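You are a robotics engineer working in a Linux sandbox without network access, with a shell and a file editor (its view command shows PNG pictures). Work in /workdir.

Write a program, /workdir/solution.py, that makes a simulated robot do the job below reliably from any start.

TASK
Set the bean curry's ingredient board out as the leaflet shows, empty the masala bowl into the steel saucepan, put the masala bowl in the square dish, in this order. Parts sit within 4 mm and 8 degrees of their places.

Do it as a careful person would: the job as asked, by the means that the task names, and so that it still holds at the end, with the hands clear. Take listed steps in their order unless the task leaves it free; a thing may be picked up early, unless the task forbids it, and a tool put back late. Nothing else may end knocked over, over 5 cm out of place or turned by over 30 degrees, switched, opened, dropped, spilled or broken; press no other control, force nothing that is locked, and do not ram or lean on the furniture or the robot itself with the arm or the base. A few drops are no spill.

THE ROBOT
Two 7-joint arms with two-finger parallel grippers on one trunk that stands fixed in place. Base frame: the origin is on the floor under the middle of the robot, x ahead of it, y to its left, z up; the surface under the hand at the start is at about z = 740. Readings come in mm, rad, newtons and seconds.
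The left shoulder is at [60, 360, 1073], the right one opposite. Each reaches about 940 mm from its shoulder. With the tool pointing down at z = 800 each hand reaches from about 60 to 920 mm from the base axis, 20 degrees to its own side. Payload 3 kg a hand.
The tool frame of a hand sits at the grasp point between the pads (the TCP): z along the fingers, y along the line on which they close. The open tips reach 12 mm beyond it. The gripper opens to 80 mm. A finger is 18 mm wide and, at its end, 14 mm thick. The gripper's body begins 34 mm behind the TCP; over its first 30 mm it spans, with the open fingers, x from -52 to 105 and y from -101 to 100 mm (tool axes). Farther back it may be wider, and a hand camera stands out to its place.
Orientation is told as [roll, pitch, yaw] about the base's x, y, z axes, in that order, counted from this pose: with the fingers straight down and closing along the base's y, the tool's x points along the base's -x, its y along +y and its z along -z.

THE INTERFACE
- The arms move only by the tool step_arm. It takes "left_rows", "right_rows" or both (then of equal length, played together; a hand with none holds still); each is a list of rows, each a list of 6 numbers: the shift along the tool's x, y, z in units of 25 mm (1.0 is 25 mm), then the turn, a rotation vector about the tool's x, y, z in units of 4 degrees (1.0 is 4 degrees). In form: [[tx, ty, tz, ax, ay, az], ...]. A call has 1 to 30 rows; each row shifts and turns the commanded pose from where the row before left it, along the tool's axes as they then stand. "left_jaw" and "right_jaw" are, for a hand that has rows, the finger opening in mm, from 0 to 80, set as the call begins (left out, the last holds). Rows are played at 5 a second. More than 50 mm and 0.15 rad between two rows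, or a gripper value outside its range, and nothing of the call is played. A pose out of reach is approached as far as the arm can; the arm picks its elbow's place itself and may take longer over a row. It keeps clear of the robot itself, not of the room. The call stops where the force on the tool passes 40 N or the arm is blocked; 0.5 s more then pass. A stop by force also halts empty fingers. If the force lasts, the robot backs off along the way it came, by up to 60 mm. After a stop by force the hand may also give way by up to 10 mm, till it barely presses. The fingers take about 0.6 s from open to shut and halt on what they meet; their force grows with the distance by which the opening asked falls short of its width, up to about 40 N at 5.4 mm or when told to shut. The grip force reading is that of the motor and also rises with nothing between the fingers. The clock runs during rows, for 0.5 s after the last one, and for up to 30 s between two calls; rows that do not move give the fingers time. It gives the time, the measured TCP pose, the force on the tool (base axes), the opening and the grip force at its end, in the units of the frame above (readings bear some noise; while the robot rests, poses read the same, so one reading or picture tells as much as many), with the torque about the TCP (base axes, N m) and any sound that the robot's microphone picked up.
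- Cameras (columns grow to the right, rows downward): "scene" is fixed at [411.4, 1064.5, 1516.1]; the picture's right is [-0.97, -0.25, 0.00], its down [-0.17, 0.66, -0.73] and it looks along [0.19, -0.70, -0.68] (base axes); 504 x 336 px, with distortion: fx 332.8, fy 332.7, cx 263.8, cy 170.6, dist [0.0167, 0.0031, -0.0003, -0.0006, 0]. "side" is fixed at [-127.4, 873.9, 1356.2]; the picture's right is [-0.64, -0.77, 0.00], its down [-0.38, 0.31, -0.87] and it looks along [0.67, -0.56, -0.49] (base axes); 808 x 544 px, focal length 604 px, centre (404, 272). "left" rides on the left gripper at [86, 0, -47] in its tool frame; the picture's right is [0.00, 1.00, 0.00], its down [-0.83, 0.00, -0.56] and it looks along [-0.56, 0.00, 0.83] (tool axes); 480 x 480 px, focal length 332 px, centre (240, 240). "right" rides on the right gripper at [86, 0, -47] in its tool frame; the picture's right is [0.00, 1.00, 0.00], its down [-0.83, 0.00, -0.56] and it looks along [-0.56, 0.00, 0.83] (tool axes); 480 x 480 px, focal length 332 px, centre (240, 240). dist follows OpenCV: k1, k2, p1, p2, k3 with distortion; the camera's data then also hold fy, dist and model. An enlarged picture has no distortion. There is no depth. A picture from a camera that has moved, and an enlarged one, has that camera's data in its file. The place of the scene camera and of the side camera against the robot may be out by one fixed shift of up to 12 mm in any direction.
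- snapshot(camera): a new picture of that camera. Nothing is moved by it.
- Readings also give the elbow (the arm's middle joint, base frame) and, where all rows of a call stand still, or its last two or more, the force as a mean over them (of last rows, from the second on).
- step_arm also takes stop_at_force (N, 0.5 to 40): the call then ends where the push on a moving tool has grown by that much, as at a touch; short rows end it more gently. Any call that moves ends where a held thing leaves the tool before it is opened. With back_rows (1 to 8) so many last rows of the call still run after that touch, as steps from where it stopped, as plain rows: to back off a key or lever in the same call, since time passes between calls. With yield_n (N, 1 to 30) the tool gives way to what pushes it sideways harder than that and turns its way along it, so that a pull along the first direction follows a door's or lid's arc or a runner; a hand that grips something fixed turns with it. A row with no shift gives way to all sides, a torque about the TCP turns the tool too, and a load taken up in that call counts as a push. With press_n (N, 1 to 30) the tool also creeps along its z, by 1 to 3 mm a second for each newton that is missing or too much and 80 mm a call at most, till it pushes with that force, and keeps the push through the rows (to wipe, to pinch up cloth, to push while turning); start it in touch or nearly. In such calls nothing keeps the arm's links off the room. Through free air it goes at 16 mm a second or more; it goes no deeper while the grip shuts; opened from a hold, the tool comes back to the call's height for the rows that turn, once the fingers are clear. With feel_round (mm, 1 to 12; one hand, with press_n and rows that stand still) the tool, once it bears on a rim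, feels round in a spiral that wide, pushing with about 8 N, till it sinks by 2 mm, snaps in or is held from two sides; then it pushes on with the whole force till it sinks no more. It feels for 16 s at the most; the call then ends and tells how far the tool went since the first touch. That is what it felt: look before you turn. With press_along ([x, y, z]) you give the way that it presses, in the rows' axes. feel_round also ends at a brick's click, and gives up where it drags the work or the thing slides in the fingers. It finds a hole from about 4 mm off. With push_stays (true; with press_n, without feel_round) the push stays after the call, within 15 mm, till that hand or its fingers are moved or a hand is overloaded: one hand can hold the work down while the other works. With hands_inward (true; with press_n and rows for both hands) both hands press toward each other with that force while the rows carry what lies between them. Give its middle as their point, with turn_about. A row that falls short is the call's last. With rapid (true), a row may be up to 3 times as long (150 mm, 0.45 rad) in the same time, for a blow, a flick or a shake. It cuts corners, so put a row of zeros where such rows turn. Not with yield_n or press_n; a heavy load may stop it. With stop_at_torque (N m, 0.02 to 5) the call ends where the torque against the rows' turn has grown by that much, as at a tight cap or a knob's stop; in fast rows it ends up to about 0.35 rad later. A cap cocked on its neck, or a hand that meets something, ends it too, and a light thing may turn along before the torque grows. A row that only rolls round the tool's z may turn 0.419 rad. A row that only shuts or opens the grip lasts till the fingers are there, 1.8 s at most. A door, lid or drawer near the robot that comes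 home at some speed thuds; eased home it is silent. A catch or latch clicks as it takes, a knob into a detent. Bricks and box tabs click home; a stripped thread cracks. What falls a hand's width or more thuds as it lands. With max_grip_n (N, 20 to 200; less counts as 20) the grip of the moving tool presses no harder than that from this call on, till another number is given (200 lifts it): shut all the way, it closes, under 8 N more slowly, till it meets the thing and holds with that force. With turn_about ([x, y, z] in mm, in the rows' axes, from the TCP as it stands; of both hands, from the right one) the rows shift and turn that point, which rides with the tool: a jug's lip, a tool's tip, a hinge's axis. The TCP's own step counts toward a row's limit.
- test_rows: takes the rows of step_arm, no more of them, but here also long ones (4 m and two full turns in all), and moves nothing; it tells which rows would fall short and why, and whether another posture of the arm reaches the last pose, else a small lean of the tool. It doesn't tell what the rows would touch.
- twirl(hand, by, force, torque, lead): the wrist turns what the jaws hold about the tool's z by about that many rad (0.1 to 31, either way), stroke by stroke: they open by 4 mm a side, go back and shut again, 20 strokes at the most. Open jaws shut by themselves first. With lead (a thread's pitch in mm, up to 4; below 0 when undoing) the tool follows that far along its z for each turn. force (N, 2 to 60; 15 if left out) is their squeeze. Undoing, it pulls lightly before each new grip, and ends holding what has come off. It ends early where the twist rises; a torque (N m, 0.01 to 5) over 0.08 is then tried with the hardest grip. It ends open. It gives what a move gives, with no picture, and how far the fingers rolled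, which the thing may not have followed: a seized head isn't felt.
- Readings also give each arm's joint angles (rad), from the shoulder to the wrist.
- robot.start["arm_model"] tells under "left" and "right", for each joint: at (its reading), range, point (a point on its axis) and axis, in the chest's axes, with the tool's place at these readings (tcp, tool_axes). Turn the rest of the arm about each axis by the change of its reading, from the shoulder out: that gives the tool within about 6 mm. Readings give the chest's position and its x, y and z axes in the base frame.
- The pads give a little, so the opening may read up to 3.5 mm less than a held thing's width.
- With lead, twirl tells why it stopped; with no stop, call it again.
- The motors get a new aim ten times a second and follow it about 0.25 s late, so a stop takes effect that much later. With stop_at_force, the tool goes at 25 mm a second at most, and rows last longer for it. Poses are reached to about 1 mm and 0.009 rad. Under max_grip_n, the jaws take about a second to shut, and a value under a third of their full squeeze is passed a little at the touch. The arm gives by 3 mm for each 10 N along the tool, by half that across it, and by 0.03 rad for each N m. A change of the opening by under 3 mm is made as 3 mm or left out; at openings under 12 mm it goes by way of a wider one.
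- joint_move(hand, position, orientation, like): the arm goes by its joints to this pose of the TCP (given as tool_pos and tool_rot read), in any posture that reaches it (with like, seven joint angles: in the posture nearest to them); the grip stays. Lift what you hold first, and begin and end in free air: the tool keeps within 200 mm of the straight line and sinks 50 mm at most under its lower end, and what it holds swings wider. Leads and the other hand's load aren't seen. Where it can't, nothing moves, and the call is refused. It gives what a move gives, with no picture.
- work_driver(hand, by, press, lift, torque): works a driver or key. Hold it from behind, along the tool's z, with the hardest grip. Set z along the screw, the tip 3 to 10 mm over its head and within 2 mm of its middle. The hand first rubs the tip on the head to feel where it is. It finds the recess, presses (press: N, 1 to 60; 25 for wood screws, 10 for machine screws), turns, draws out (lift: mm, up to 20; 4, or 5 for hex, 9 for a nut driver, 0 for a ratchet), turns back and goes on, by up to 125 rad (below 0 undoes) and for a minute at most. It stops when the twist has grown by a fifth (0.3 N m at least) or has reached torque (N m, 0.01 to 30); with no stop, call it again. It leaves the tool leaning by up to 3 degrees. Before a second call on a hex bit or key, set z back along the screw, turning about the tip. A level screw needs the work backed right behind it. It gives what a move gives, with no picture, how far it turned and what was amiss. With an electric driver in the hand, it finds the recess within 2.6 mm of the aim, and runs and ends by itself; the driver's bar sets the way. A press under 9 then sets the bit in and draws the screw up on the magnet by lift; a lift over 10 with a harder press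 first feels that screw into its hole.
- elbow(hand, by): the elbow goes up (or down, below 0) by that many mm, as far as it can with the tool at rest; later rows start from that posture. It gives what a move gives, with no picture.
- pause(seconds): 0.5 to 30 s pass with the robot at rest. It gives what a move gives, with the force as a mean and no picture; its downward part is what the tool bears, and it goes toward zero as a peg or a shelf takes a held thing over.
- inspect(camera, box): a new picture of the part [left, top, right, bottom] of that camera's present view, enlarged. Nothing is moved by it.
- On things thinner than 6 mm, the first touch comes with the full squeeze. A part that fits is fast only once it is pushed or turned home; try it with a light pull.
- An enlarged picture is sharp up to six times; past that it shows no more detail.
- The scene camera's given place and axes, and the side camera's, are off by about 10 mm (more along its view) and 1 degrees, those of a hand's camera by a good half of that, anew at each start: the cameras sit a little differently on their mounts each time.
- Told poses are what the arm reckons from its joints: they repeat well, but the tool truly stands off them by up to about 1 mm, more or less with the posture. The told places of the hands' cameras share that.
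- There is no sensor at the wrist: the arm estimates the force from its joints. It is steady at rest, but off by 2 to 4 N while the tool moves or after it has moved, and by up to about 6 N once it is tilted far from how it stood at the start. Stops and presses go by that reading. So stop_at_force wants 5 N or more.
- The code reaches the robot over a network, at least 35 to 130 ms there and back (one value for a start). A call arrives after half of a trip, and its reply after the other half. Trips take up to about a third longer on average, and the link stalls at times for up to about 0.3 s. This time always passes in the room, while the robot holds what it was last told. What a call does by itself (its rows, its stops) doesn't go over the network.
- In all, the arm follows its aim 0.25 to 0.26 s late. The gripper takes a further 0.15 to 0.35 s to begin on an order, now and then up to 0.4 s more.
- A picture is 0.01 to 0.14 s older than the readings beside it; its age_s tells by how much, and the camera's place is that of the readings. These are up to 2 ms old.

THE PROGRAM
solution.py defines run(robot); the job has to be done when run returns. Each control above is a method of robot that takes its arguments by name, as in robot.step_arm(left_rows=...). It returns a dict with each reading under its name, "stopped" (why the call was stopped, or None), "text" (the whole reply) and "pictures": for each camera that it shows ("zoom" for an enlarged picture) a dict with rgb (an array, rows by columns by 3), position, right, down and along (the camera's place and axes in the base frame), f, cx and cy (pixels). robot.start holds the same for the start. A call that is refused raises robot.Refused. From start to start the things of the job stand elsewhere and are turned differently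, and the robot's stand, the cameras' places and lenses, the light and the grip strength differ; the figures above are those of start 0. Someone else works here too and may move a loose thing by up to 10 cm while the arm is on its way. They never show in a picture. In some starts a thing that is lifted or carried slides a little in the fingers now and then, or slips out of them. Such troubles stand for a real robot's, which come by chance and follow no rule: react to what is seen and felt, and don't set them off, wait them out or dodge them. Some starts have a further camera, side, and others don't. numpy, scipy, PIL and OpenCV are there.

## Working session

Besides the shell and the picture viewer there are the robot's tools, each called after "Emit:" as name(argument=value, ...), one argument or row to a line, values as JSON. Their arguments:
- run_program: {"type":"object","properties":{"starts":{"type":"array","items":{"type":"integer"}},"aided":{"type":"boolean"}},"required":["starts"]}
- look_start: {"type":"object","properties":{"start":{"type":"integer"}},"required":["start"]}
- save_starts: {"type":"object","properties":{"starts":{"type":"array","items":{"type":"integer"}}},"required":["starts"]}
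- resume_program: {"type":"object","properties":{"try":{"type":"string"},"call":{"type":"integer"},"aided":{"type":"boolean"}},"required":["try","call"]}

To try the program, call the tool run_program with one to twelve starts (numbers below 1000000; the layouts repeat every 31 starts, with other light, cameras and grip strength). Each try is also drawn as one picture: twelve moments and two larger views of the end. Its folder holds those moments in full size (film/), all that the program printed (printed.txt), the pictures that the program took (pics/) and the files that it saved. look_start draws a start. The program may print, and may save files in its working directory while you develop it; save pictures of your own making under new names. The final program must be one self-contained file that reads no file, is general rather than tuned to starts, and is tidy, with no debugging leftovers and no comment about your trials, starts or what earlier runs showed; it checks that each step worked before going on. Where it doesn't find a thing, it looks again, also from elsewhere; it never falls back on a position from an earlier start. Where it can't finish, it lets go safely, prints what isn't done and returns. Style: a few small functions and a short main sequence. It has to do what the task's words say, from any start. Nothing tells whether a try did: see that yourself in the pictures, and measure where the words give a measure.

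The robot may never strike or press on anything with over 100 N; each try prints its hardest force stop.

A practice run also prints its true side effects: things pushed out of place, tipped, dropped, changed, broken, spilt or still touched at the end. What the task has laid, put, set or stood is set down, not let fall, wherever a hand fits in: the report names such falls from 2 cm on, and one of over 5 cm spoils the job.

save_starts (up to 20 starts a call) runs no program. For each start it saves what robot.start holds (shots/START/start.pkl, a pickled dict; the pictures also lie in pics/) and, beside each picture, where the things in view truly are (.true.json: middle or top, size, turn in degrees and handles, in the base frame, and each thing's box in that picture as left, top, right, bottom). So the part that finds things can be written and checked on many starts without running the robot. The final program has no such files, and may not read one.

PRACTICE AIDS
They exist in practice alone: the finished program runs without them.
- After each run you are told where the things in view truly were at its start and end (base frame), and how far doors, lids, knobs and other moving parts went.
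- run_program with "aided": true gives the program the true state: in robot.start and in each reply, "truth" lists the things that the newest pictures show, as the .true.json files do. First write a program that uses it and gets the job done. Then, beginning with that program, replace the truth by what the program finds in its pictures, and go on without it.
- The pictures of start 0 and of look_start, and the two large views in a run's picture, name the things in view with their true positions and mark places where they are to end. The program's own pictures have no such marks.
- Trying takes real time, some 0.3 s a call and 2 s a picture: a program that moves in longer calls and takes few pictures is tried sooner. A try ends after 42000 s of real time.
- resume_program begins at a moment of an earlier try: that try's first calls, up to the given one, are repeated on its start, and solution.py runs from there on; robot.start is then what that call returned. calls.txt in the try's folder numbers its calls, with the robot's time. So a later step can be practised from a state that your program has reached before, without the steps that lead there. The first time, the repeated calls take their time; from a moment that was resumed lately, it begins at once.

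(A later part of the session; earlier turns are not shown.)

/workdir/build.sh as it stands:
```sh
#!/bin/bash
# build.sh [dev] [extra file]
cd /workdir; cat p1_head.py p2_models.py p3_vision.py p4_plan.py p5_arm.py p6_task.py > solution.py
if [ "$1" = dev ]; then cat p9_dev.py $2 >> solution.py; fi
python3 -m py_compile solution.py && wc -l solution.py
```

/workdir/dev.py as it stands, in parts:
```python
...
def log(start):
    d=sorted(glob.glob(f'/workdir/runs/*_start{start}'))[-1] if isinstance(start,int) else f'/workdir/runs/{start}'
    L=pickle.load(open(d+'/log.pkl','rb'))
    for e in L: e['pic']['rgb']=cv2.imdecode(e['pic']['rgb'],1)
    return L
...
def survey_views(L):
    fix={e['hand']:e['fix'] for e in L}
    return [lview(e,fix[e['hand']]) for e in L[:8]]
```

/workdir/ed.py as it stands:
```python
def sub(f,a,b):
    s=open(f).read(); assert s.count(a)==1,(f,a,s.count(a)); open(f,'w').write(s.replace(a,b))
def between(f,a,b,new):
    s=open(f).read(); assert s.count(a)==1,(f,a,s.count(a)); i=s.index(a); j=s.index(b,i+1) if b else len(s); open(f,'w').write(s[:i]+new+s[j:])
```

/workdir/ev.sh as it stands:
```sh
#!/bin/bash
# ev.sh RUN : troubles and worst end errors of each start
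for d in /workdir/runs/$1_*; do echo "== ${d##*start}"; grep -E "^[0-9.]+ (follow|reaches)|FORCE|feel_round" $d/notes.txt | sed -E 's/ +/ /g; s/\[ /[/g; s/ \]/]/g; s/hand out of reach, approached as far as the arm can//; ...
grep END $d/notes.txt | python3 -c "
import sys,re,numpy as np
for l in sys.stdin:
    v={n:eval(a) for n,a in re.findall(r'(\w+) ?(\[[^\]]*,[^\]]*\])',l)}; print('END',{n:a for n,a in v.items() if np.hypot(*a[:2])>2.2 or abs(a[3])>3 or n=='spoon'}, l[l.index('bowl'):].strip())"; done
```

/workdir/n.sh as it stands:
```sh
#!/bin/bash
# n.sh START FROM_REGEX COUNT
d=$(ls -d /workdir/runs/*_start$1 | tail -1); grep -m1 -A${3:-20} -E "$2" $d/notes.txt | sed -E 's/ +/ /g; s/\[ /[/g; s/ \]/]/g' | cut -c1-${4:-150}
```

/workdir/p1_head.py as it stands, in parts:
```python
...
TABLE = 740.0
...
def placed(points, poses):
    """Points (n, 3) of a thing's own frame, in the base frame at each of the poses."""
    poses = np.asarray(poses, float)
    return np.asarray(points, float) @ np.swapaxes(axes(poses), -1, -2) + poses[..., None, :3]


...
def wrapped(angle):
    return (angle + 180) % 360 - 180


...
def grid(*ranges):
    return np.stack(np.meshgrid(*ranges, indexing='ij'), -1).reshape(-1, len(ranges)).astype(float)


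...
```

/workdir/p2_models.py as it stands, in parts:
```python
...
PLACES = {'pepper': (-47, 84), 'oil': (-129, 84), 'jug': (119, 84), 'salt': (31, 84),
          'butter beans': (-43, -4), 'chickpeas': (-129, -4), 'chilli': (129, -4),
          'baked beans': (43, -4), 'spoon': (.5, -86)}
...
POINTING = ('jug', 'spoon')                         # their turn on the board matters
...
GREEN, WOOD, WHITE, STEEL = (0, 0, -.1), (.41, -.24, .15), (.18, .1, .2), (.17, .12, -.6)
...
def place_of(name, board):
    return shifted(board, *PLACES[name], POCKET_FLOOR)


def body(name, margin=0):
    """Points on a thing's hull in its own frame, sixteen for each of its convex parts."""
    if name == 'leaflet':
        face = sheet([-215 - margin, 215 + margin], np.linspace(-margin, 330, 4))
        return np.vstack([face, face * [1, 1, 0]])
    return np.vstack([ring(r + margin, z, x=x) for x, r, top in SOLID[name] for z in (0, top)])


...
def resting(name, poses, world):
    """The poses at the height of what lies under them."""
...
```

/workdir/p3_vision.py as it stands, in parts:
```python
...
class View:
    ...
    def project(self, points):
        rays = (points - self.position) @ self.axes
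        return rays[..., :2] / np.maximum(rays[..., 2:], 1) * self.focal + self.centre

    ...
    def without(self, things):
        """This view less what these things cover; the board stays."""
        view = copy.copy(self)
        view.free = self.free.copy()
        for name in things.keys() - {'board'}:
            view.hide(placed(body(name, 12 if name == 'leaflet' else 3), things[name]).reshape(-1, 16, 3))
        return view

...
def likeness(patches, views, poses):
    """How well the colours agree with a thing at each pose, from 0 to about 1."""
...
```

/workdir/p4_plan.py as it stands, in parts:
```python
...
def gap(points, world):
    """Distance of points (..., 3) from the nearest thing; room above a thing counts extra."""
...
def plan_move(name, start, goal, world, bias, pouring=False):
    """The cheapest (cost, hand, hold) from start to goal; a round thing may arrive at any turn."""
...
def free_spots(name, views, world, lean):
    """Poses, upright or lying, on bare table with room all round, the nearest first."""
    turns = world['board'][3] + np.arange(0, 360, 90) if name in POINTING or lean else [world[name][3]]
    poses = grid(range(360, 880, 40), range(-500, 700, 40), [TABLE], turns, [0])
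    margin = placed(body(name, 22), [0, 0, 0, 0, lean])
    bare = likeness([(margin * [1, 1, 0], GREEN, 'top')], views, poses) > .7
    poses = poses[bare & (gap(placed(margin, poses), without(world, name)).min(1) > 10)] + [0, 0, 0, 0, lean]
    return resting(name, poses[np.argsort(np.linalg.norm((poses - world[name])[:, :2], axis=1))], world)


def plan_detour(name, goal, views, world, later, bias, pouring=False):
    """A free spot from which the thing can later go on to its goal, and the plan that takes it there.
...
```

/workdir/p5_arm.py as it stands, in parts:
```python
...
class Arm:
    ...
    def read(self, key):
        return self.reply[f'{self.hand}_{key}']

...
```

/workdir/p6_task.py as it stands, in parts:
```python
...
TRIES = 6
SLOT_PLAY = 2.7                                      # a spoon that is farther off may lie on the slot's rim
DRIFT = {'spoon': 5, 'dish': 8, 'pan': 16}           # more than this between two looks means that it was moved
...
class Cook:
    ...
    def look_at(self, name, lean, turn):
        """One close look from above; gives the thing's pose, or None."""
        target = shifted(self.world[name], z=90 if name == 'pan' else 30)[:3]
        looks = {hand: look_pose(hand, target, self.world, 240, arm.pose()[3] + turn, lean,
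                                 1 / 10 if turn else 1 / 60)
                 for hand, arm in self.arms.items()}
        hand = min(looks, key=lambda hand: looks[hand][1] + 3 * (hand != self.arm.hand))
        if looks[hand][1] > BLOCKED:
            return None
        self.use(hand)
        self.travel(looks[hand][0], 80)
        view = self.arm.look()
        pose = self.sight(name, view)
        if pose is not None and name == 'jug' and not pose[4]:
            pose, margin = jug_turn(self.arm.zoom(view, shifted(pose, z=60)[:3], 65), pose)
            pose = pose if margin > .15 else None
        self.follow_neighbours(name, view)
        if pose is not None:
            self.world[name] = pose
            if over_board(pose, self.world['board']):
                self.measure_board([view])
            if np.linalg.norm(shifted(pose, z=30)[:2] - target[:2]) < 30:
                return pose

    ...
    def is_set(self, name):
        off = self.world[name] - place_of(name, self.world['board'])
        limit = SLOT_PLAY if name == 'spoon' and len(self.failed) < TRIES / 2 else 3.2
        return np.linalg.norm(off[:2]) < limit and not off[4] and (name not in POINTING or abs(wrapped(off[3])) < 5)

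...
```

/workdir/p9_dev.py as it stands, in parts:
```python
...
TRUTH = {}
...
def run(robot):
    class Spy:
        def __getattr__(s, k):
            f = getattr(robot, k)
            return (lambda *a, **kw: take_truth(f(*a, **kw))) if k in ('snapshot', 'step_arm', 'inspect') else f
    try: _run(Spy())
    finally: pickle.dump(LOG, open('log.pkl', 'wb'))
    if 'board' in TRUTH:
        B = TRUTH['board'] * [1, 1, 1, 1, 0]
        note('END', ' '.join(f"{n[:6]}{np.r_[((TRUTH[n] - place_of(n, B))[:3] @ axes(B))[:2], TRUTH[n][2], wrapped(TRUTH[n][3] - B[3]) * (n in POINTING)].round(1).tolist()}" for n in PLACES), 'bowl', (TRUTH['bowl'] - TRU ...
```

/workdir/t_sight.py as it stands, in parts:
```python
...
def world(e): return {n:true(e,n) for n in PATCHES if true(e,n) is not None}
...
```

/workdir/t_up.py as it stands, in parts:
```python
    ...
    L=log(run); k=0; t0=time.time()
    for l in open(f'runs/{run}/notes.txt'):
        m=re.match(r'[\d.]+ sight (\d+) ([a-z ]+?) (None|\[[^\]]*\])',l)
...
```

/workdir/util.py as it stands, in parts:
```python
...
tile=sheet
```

```bash
cd /workdir && cat > t1.py <<'EOF'
from dev import *
import time
def free2(name, views, world, lean, m=14, th=.3):
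    turns = world['board'][3] + np.arange(0, 360, 90) if name in POINTING or lean else [world[name][3]]
    poses = grid(range(360, 880, 40), range(-500, 700, 40), [TABLE], turns, [0])
    margin = placed(body(name, 22), [0, 0, 0, 0, lean])
    poses = poses[gap(placed(margin, poses), without(world, name)).min(1) > 10]
    foot = np.unique(placed(body(name, m), [0, 0, 0, 0, lean]).round() * [1, 1, 0], axis=0)
    bare = np.min([likeness([(point[None], GREEN, 'top')], views, poses) for point in foot], 0) > th
    return poses[bare]
ims=[]
for s in (136,137,138,140,141,142,143,145,146,147,126,128):
    L=log(s); V=survey_views(L); W=L[22]['world']; out=[]
    for n,lean in (('jug',0),('salt',0),('spoon',0),('pepper',90),('bowl',0)):
        a=free_spots(n,V,W,lean); t=time.time(); b=free2(n,V,W,lean); c=free2(n,V,W,lean,14,.5)
        out.append((n,len(a),len(b),len(c),round(time.time()-t,1)))
    print(s,out)
    if s in(140,143):
        for k in (4,5):
            im=L[k]['pic']['rgb'].copy()
            for P,col,r in ((free_spots('salt',V,W,0),(255,0,0),4),(free2('salt',V,W,0,14,.5),(0,0,255),2)):
                for u in V[k].project(P[:,:3]): cv2.circle(im,tuple(np.int32(u)),r,col,-1)
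            ims.append(im)
tile(ims,2,'b')
EOF
python3 t1.py
```

```text
136 [('jug', 236, 161, 158, 0.2), ('salt', 72, 67, 65, 0.0), ('spoon', 123, 64, 55, 0.6), ('pepper', 258, 235, 215, 0.1), ('bowl', 65, 59, 56, 0.0)]
137 [('jug', 409, 341, 321, 0.2), ('salt', 122, 111, 106, 0.0), ('spoon', 215, 126, 121, 0.5), ('pepper', 410, 337, 311, 0.1), ('bowl', 107, 99, 94, 0.0)]
138 [('jug', 305, 240, 227, 0.2), ('salt', 90, 85, 79, 0.0), ('spoon', 177, 92, 87, 0.5), ('pepper', 255, 240, 216, 0.1), ('bowl', 79, 73, 70, 0.0)]
140 [('jug', 240, 193, 189, 0.2), ('salt', 72, 70, 66, 0.0), ('spoon', 120, 71, 61, 0.5), ('pepper', 215, 203, 191, 0.1), ('bowl', 68, 64, 60, 0.0)]
141 [('jug', 292, 242, 219, 0.2), ('salt', 96, 94, 87, 0.0), ('spoon', 169, 94, 85, 0.5), ('pepper', 344, 295, 257, 0.1), ('bowl', 79, 76, 68, 0.0)]
142 [('jug', 419, 375, 355, 0.2), ('salt', 120, 116, 111, 0.0), ('spoon', 244, 160, 158, 0.5), ('pepper', 438, 379, 361, 0.1), ('bowl', 107, 104, 99, 0.0)]
143 [('jug', 298, 197, 176, 0.2), ('salt', 102, 89, 79, 0.0), ('spoon', 208, 89, 69, 0.6), ('pepper', 360, 266, 227, 0.1), ('bowl', 89, 56, 50, 0.0)]
145 [('jug', 139, 91, 84, 0.2), ('salt', 53, 51, 46, 0.0), ('spoon', 74, 38, 36, 0.5), ('pepper', 221, 179, 154, 0.1), ('bowl', 45, 31, 27, 0.0)]
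146 [('jug', 261, 196, 169, 0.2), ('salt', 80, 79, 73, 0.0), ('spoon', 144, 75, 63, 0.6), ('pepper', 317, 252, 230, 0.1), ('bowl', 68, 55, 47, 0.0)]
147 [('jug', 322, 270, 264, 0.2), ('salt', 97, 95, 89, 0.0), ('spoon', 192, 112, 104, 0.5), ('pepper', 338, 280, 253, 0.1), ('bowl', 84, 81, 75, 0.0)]
126 [('jug', 296, 221, 204, 0.2), ('salt', 85, 84, 77, 0.0), ('spoon', 155, 93, 85, 0.5), ('pepper', 319, 276, 240, 0.1), ('bowl', 84, 66, 61, 0.0)]
128 [('jug', 243, 213, 198, 0.2), ('salt', 89, 84, 79, 0.0), ('spoon', 148, 64, 59, 0.5), ('pepper', 280, 231, 214, 0.1), ('bowl', 64, 63, 61, 0.0)]
```

View /workdir/v/b.png

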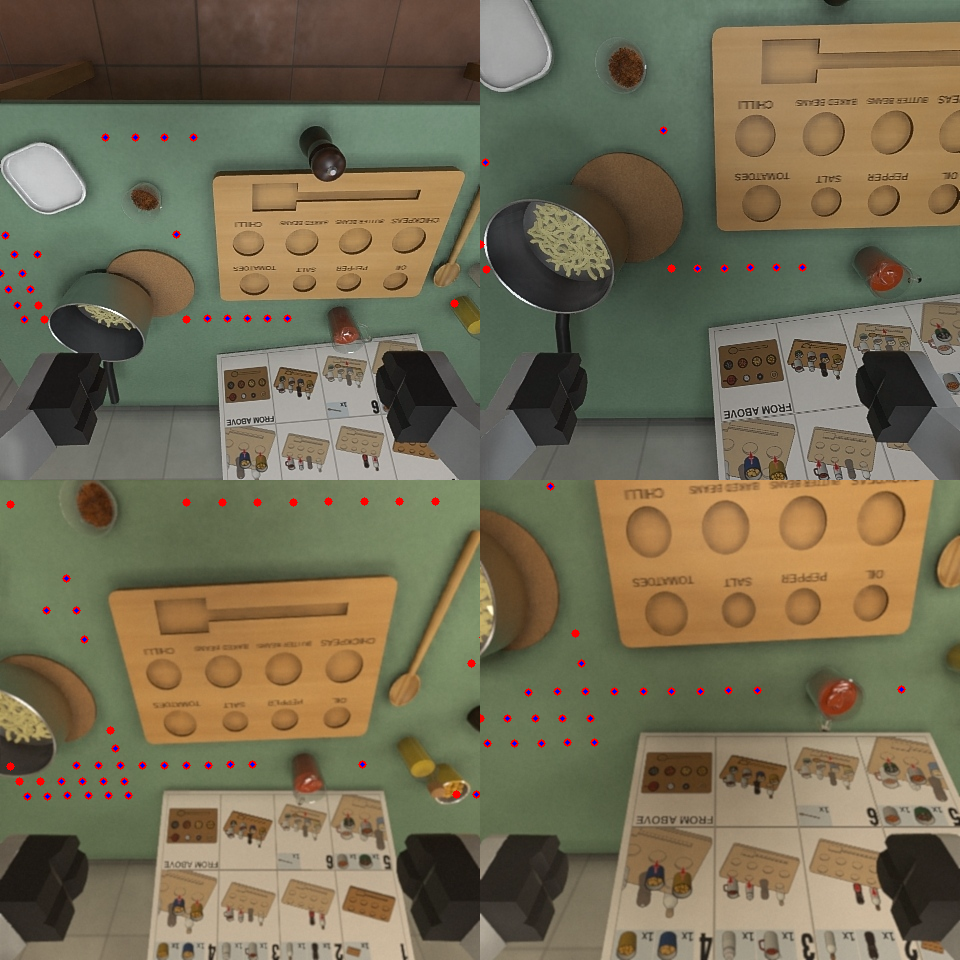

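```bash
cd /workdir && cat > e1.py <<'EOF'
from ed import *
between('p4_plan.py', "    margin = placed(body(name, 22), [0, 0, 0, 0, lean])", "    return resting(name, poses[np.argsort", """    room, foot = (placed(body(name, margin), [0, 0, 0, 0, lean]) for margin in (22, 12))
    poses = poses[gap(placed(room, poses), without(world, name)).min(1) > 10]
    green = [likeness([(point[None], GREEN, 'top')], views, poses) for point in foot * [1, 1, 0]]
    poses = poses[np.min(green, 0) > .3] + [0, 0, 0, 0, lean]
""")
sub('p6_task.py', "SLOT_PLAY = 2.7                                      # a spoon that is farther off may lie on the slot's rim", "PLAY = 2.6                                           # a thing that is farther off may rest on its pocket's rim")
sub('p6_task.py', "limit = SLOT_PLAY if name == 'spoon' and len(self.failed) < TRIES / 2 else 3.2", "limit = PLAY if len(self.failed) < TRIES / 2 else 3.2")
sub('p6_task.py', "pose if margin > .15 else None", "pose if margin > .25 else None")
EOF
python3 e1.py; cat > t1.py <<'EOF'
from dev import *
import re,time
for d in sorted(glob.glob('runs/019_*')+glob.glob('runs/02[3-9]_*')):
    T=open(d+'/notes.txt').read()
    ms=re.findall(r'([\d.]+) plan_detour ([a-z ]+) \[(.*)\]',T)
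    if not ms: continue
    L=log(d[5:]); V=survey_views(L)
    for t,n,old in ms:
        e=[e for e in L if e['t']<=float(t)+.01][-1]; W=dict(e['world'])
        nxt=[e for e in L if e['t']>float(t)]
        if nxt: W[n]=nxt[0]['world'][n]
        later=dict(W)
        if n in PLACES:
            for o in PLACES:
                if o==n: break
                later[o]=place_of(o,W['board'])
        goal=place_of(n,W['board']) if n in PLACES else np.r_[W['dish'][:2],744,0,0]
        t0=time.time()
        try: spot,first=plan_detour(n,goal,V,W,later,lambda h,w:0,n=='bowl'); r=(spot,round(first[0]),round(plan_move(n,spot,goal,later,lambda h,w:0,n=='bowl')[0]))
        except Trouble as x: r=x
        print(d[5:],n,W[n][[0,1,4]].round(),'old',re.sub(' +',' ',old),'new',r,round(time.time()-t0,1))
EOF
python3 t1.py
```

```text
023_start125 spoon [656.   0.   0.] old  760. -100. 740. 92.1 0.  new (array([ 600.  , -500.  ,  740.  ,  362.12,    0.  ]), 9, 10) 12.3
023_start125 spoon [657.   0.   0.] old  760. -100. 740. 92.1 0.  new (array([ 560.  , -500.  ,  740.  ,  362.13,    0.  ]), 9, 10) 12.2
023_start128 spoon [503. 114.   0.] old  440. -140. 740. 0.3 0.  new (array([ 520.  , -140.  ,  740.  ,    0.29,    0.  ]), 9, 10) 2.6
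023_start128 spoon [505. 115.   0.] old  440. -140. 740. 0.4 0.  new (array([640.  , 420.  , 740.  ,   0.48,   0.  ]), 9, 10) 2.6
023_start128 spoon [505. 114.   0.] old 520. 380. 740. 0.5 0.  new (array([560.  , 420.  , 740.  ,   0.43,   0.  ]), 10, 10) 2.6
023_start129 jug [855.  43.   0.] old 480. 60. 740. -89.1 0.  new (array([ 600.  , -220.  ,  740.  ,   90.94,    0.  ]), 16, 5) 3.7
023_start132 salt [866.  19.   0.] old 520. 180. 740. 0. 0. new (array([520., 180., 740.,   0.,   0.]), 17, 3) 9.4
023_start135 spoon [511.  19.   0.] old 600. 300. 740. -2.5 0.  new (array([760.  , 420.  , 740.  , -92.46,   0.  ]), 9, 11) 2.9
023_start135 spoon [510.  19.   0.] old 520. 300. 740. -2.5 0.  new (array([760.  , 420.  , 740.  , -92.49,   0.  ]), 10, 10) 2.9
025_start140 jug [732. -52.   0.] old  480. -140. 740. 91.3 0.  new (array([ 480.  , -140.  ,  740.  ,   91.34,    0.  ]), 2, 3) 3.4
025_start140 jug [733. -51.   0.] old  680. -180. 740. 181.2 0.  new (array([ 480.  , -140.  ,  740.  ,   91.35,    0.  ]), 3, 2) 3.5
025_start141 spoon [602. 237.   0.] old 560. 300. 740. -2.1 0.  new (array([520.  , 380.  , 740.  , -92.07,   0.  ]), 33, 10) 2.8
025_start141 spoon [603. 238.   0.] old 560. 300. 740. -2.1 0.  new (array([520.  , 380.  , 740.  , -92.07,   0.  ]), 24, 11) 2.7
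025_start141 spoon [599. 241.   0.] old 600. 300. 740. -2.1 0.  new (array([520.  , 380.  , 740.  , -92.07,   0.  ]), 21, 10) 2.8
```

```bash
cd /workdir; ./n.sh 141 "sight .* spoon" 30 200; ./ev.sh 025 170 | grep -v "^=="; for s in 138 139 141 142 143 146 147; do grep -B1 -A1 "no longer" runs/025_start$s/notes.txt | sed -E 's/ +/ /g; s/\[ /[/g; s/ \]/]/g' | cut -c1-130; done
```

```text
489.8 sight 65 spoon [601.7 236.8 740. -0.5 0.] T None d [-5.7 -1.3]
489.8 plan_detour spoon [560. 300. 740. -2.1 0.]
497.8 sight 66 spoon [601.1 237.4 740. -0.4 0.] T None d [-0.6 0.5]
505.0 follow [651.2 237.5 801.6 -0.7 36.2] [651.4 237.1 802.2 -0.7 36.2] stopped in row 3 (left hand): the held thing left the tool; the commanded pose is now the measured one []
505.0 pick TROUBLE the hand does not hold the spoon
510.6 sight 67 spoon [602.7 238. 740. 0.5 0.] T None d [8.9 0.3]
510.6 plan_detour spoon [560. 300. 740. -2.1 0.]
517.3 sight 68 spoon [602.5 238.2 740. 0.4 0.] T None d [-0.3 0.2]
524.4 pick spoon left [50. 0. 17.5 0. 36.] [50.1 -0. 16.7 -0. 36.3] 10.5 31.2
525.9 follow [610.1 298.2 781.7 -2.1 36.3] [629.7 269.9 842. -0.4 36.] stopped in row 5 (left hand): the held thing left the tool; the commanded pose is now the measured one []
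531.6 sight 69 spoon [597.8 241.3 740. 2.9 0.] T None d [25.9 -28.9]
536.7 sight 70 spoon [598.6 240.9 740. 2.8 0.] T None d [0.8 -0.4]
536.7 plan_detour spoon [600. 300. 740. -2.1 0.]
551.4 sight 71 spoon [597.9 241.1 740. 2.8 0.] T None d [-0.7 0.2]
558.2 pick spoon left [50. 0. 17.3 180. -28.] [50.3 0. 16.7 -180. -28.] 10.5 31.6
562.8 lower 0.7
571.4 sight 72 spoon [600.9 300. 740. -2. 0.] T None d [0.9 -0.]
579.2 sight 73 spoon [600.9 299.6 740. -1.9 0.] T None d [0. -0.4]
586.0 pick spoon left [20. 0. 14.5 0. 0.] [20. -0. 14.3 -0.1 0.4] 11.5 43.0
592.7 fit_board 74 [542.8 4.1 -91.9] 0.94
595.5 fit_board 75 [542.5 4.1 -91.9] 0.94
598.5 lower -0.2
605.5 sight 76 spoon [456.4 8.2 751. -91.3 0.] T None d [-0.2 1.8]
605.5 fit_board 76 [542.2 4.8 -92.] 0.95
605.5 is_set spoon [0.1 0.9 0. 0.7]
621.8 sight 77 pan [777.4 -352.5 740. 344. 0.] T None d [10.3 9.]
635.5 sight 78 dish [513.9 -385.9 740. 10.2 0.] T None d [-7.5 12.1]
640.0 sight 79 bowl [436.9 -243.2 740. 0. 0.] T None d [-1. 0.8]
645.6 sight 80 bowl [438.4 -244.3 740. 0. 0.] T None d [1.5 -1.1]
652.4 pick bowl right [0. 0. 27. 160. -35.] [-0.5 0.2 27.1 160.4 -35.4] 57.0 42.7
652.4 plan_pour 14 [786.1 -364.6 925. 125.6 10.]
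351.1 follow [587.6 313. 822.3 -90. 0.] [587.7 313.4 822.2 -90. 0.] stopped in row 3 (left hand): the held thing left the tool []
186.6 follow [808.1 285.2 884.1 0.4 -10.3] [808.7 285.7 884. 0.5 -10.2] stopped in row 3 (left hand): the held thing left the tool []
304.3 follow [732.8 -51.3 853.1 109.1 0.] [732.8 -51.2 853.5 109.1 0.1] stopped in row 3 (right hand): the held thing left the tool []
246.4 press_down {'feel_round': 4} [622.1 -116.4 808.7 -41.4 -0.1] it sank and bears again, or is held from
505.0 follow [651.2 237.5 801.6 -0.7 36.2] [651.4 237.1 802.2 -0.7 36.2] stopped in row 3 (left hand): the held thing left the tool []
525.9 follow [610.1 298.2 781.7 -2.1 36.3] [629.7 269.9 842. -0.4 36.] stopped in row 5 (left hand): the held thing left the tool []
547.3 reaches left [467.8 -107.4 934.2 -104.8 34.] [400. 500. 1150. 0. 0.] [74. 36. -21. 89. -14. 79. -46.]
547.3 reaches left [467.8 -107.4 934.2 -104.8 34.] [400. 500. 1150. 0. 0.] [74. 36. -21. 89. -14. 79. -46.]
220.7 follow [813.7 -215.5 885.1 10. -9.8] [814.1 -215.2 884.7 10. -9.8] stopped in row 3 (right hand): the held thing left the tool []
475.0 press_down {'feel_round': 4} [583.9 -169.4 775.2 -200.9 8.9] it sank and bears again, or is held from
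251.5 sight 34 jug None T None d None
251.5 pick TROUBLE no longer see the jug at the same place
261.8 sight 35 jug [824.6 -89.1 740. 0. 0.] T None d [-20.8 -51.3]
492.1 sight 58 baked beans [746.9 429.9 740. 0. 0.] T None d [-35.6 -43.7]
492.1 pick TROUBLE no longer see the baked beans at the same place
500.3 sight 59 baked beans [747. 429.6 740. 0. 0.] T None d [-35.6 -44.]
311.9 sight 43 butter beans [515.7 312. 740. 0. 0.] T None d [54. -13.9]
311.9 pick TROUBLE no longer see the butter beans at the same place
316.9 sight 44 butter beans [515.8 311.7 740. 0. 0.] T None d [54.1 -14.2]
468.2 sight 63 spoon None T None d None
468.2 pick TROUBLE no longer see the spoon at the same place
473.5 sight 64 spoon [445.8 377. 740. 356.7 0.] T None d [-79.7 39.9]
294.7 sight 38 salt None T None d None
294.7 pick TROUBLE no longer see the salt at the same place
302.2 sight 39 salt [667.1 410.8 740. 0. 0.] T None d [0.3 -0.1]
498.7 sight 63 spoon None T None d None
498.7 pick TROUBLE no longer see the spoon at the same place
504.1 sight 64 spoon None T None d None
300.1 sight 38 salt [439.6 296. 740. 0. 0.] T None d [-16.6 -88.1]
300.1 pick TROUBLE no longer see the salt at the same place
306.6 sight 39 salt [439.5 296.2 740. 0. 0.] T None d [-16.7 -87.9]
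```

```bash
cd /workdir && python3 - <<'EOF'
from ed import *
sub('p9_dev.py', "wrapped(TRUTH[n][3] - B[3]) * (n in POINTING)].round(1)", "wrapped(TRUTH[n][3] - B[3]) * (n in POINTING), TRUTH[n][4]].round(1)")
sub('ev.sh', "or abs(a[3])>3 or n=='spoon'", "or abs(a[3])>3 or a[4]>1.5")
EOF
./build.sh dev
```

```text
1372 solution.py
```

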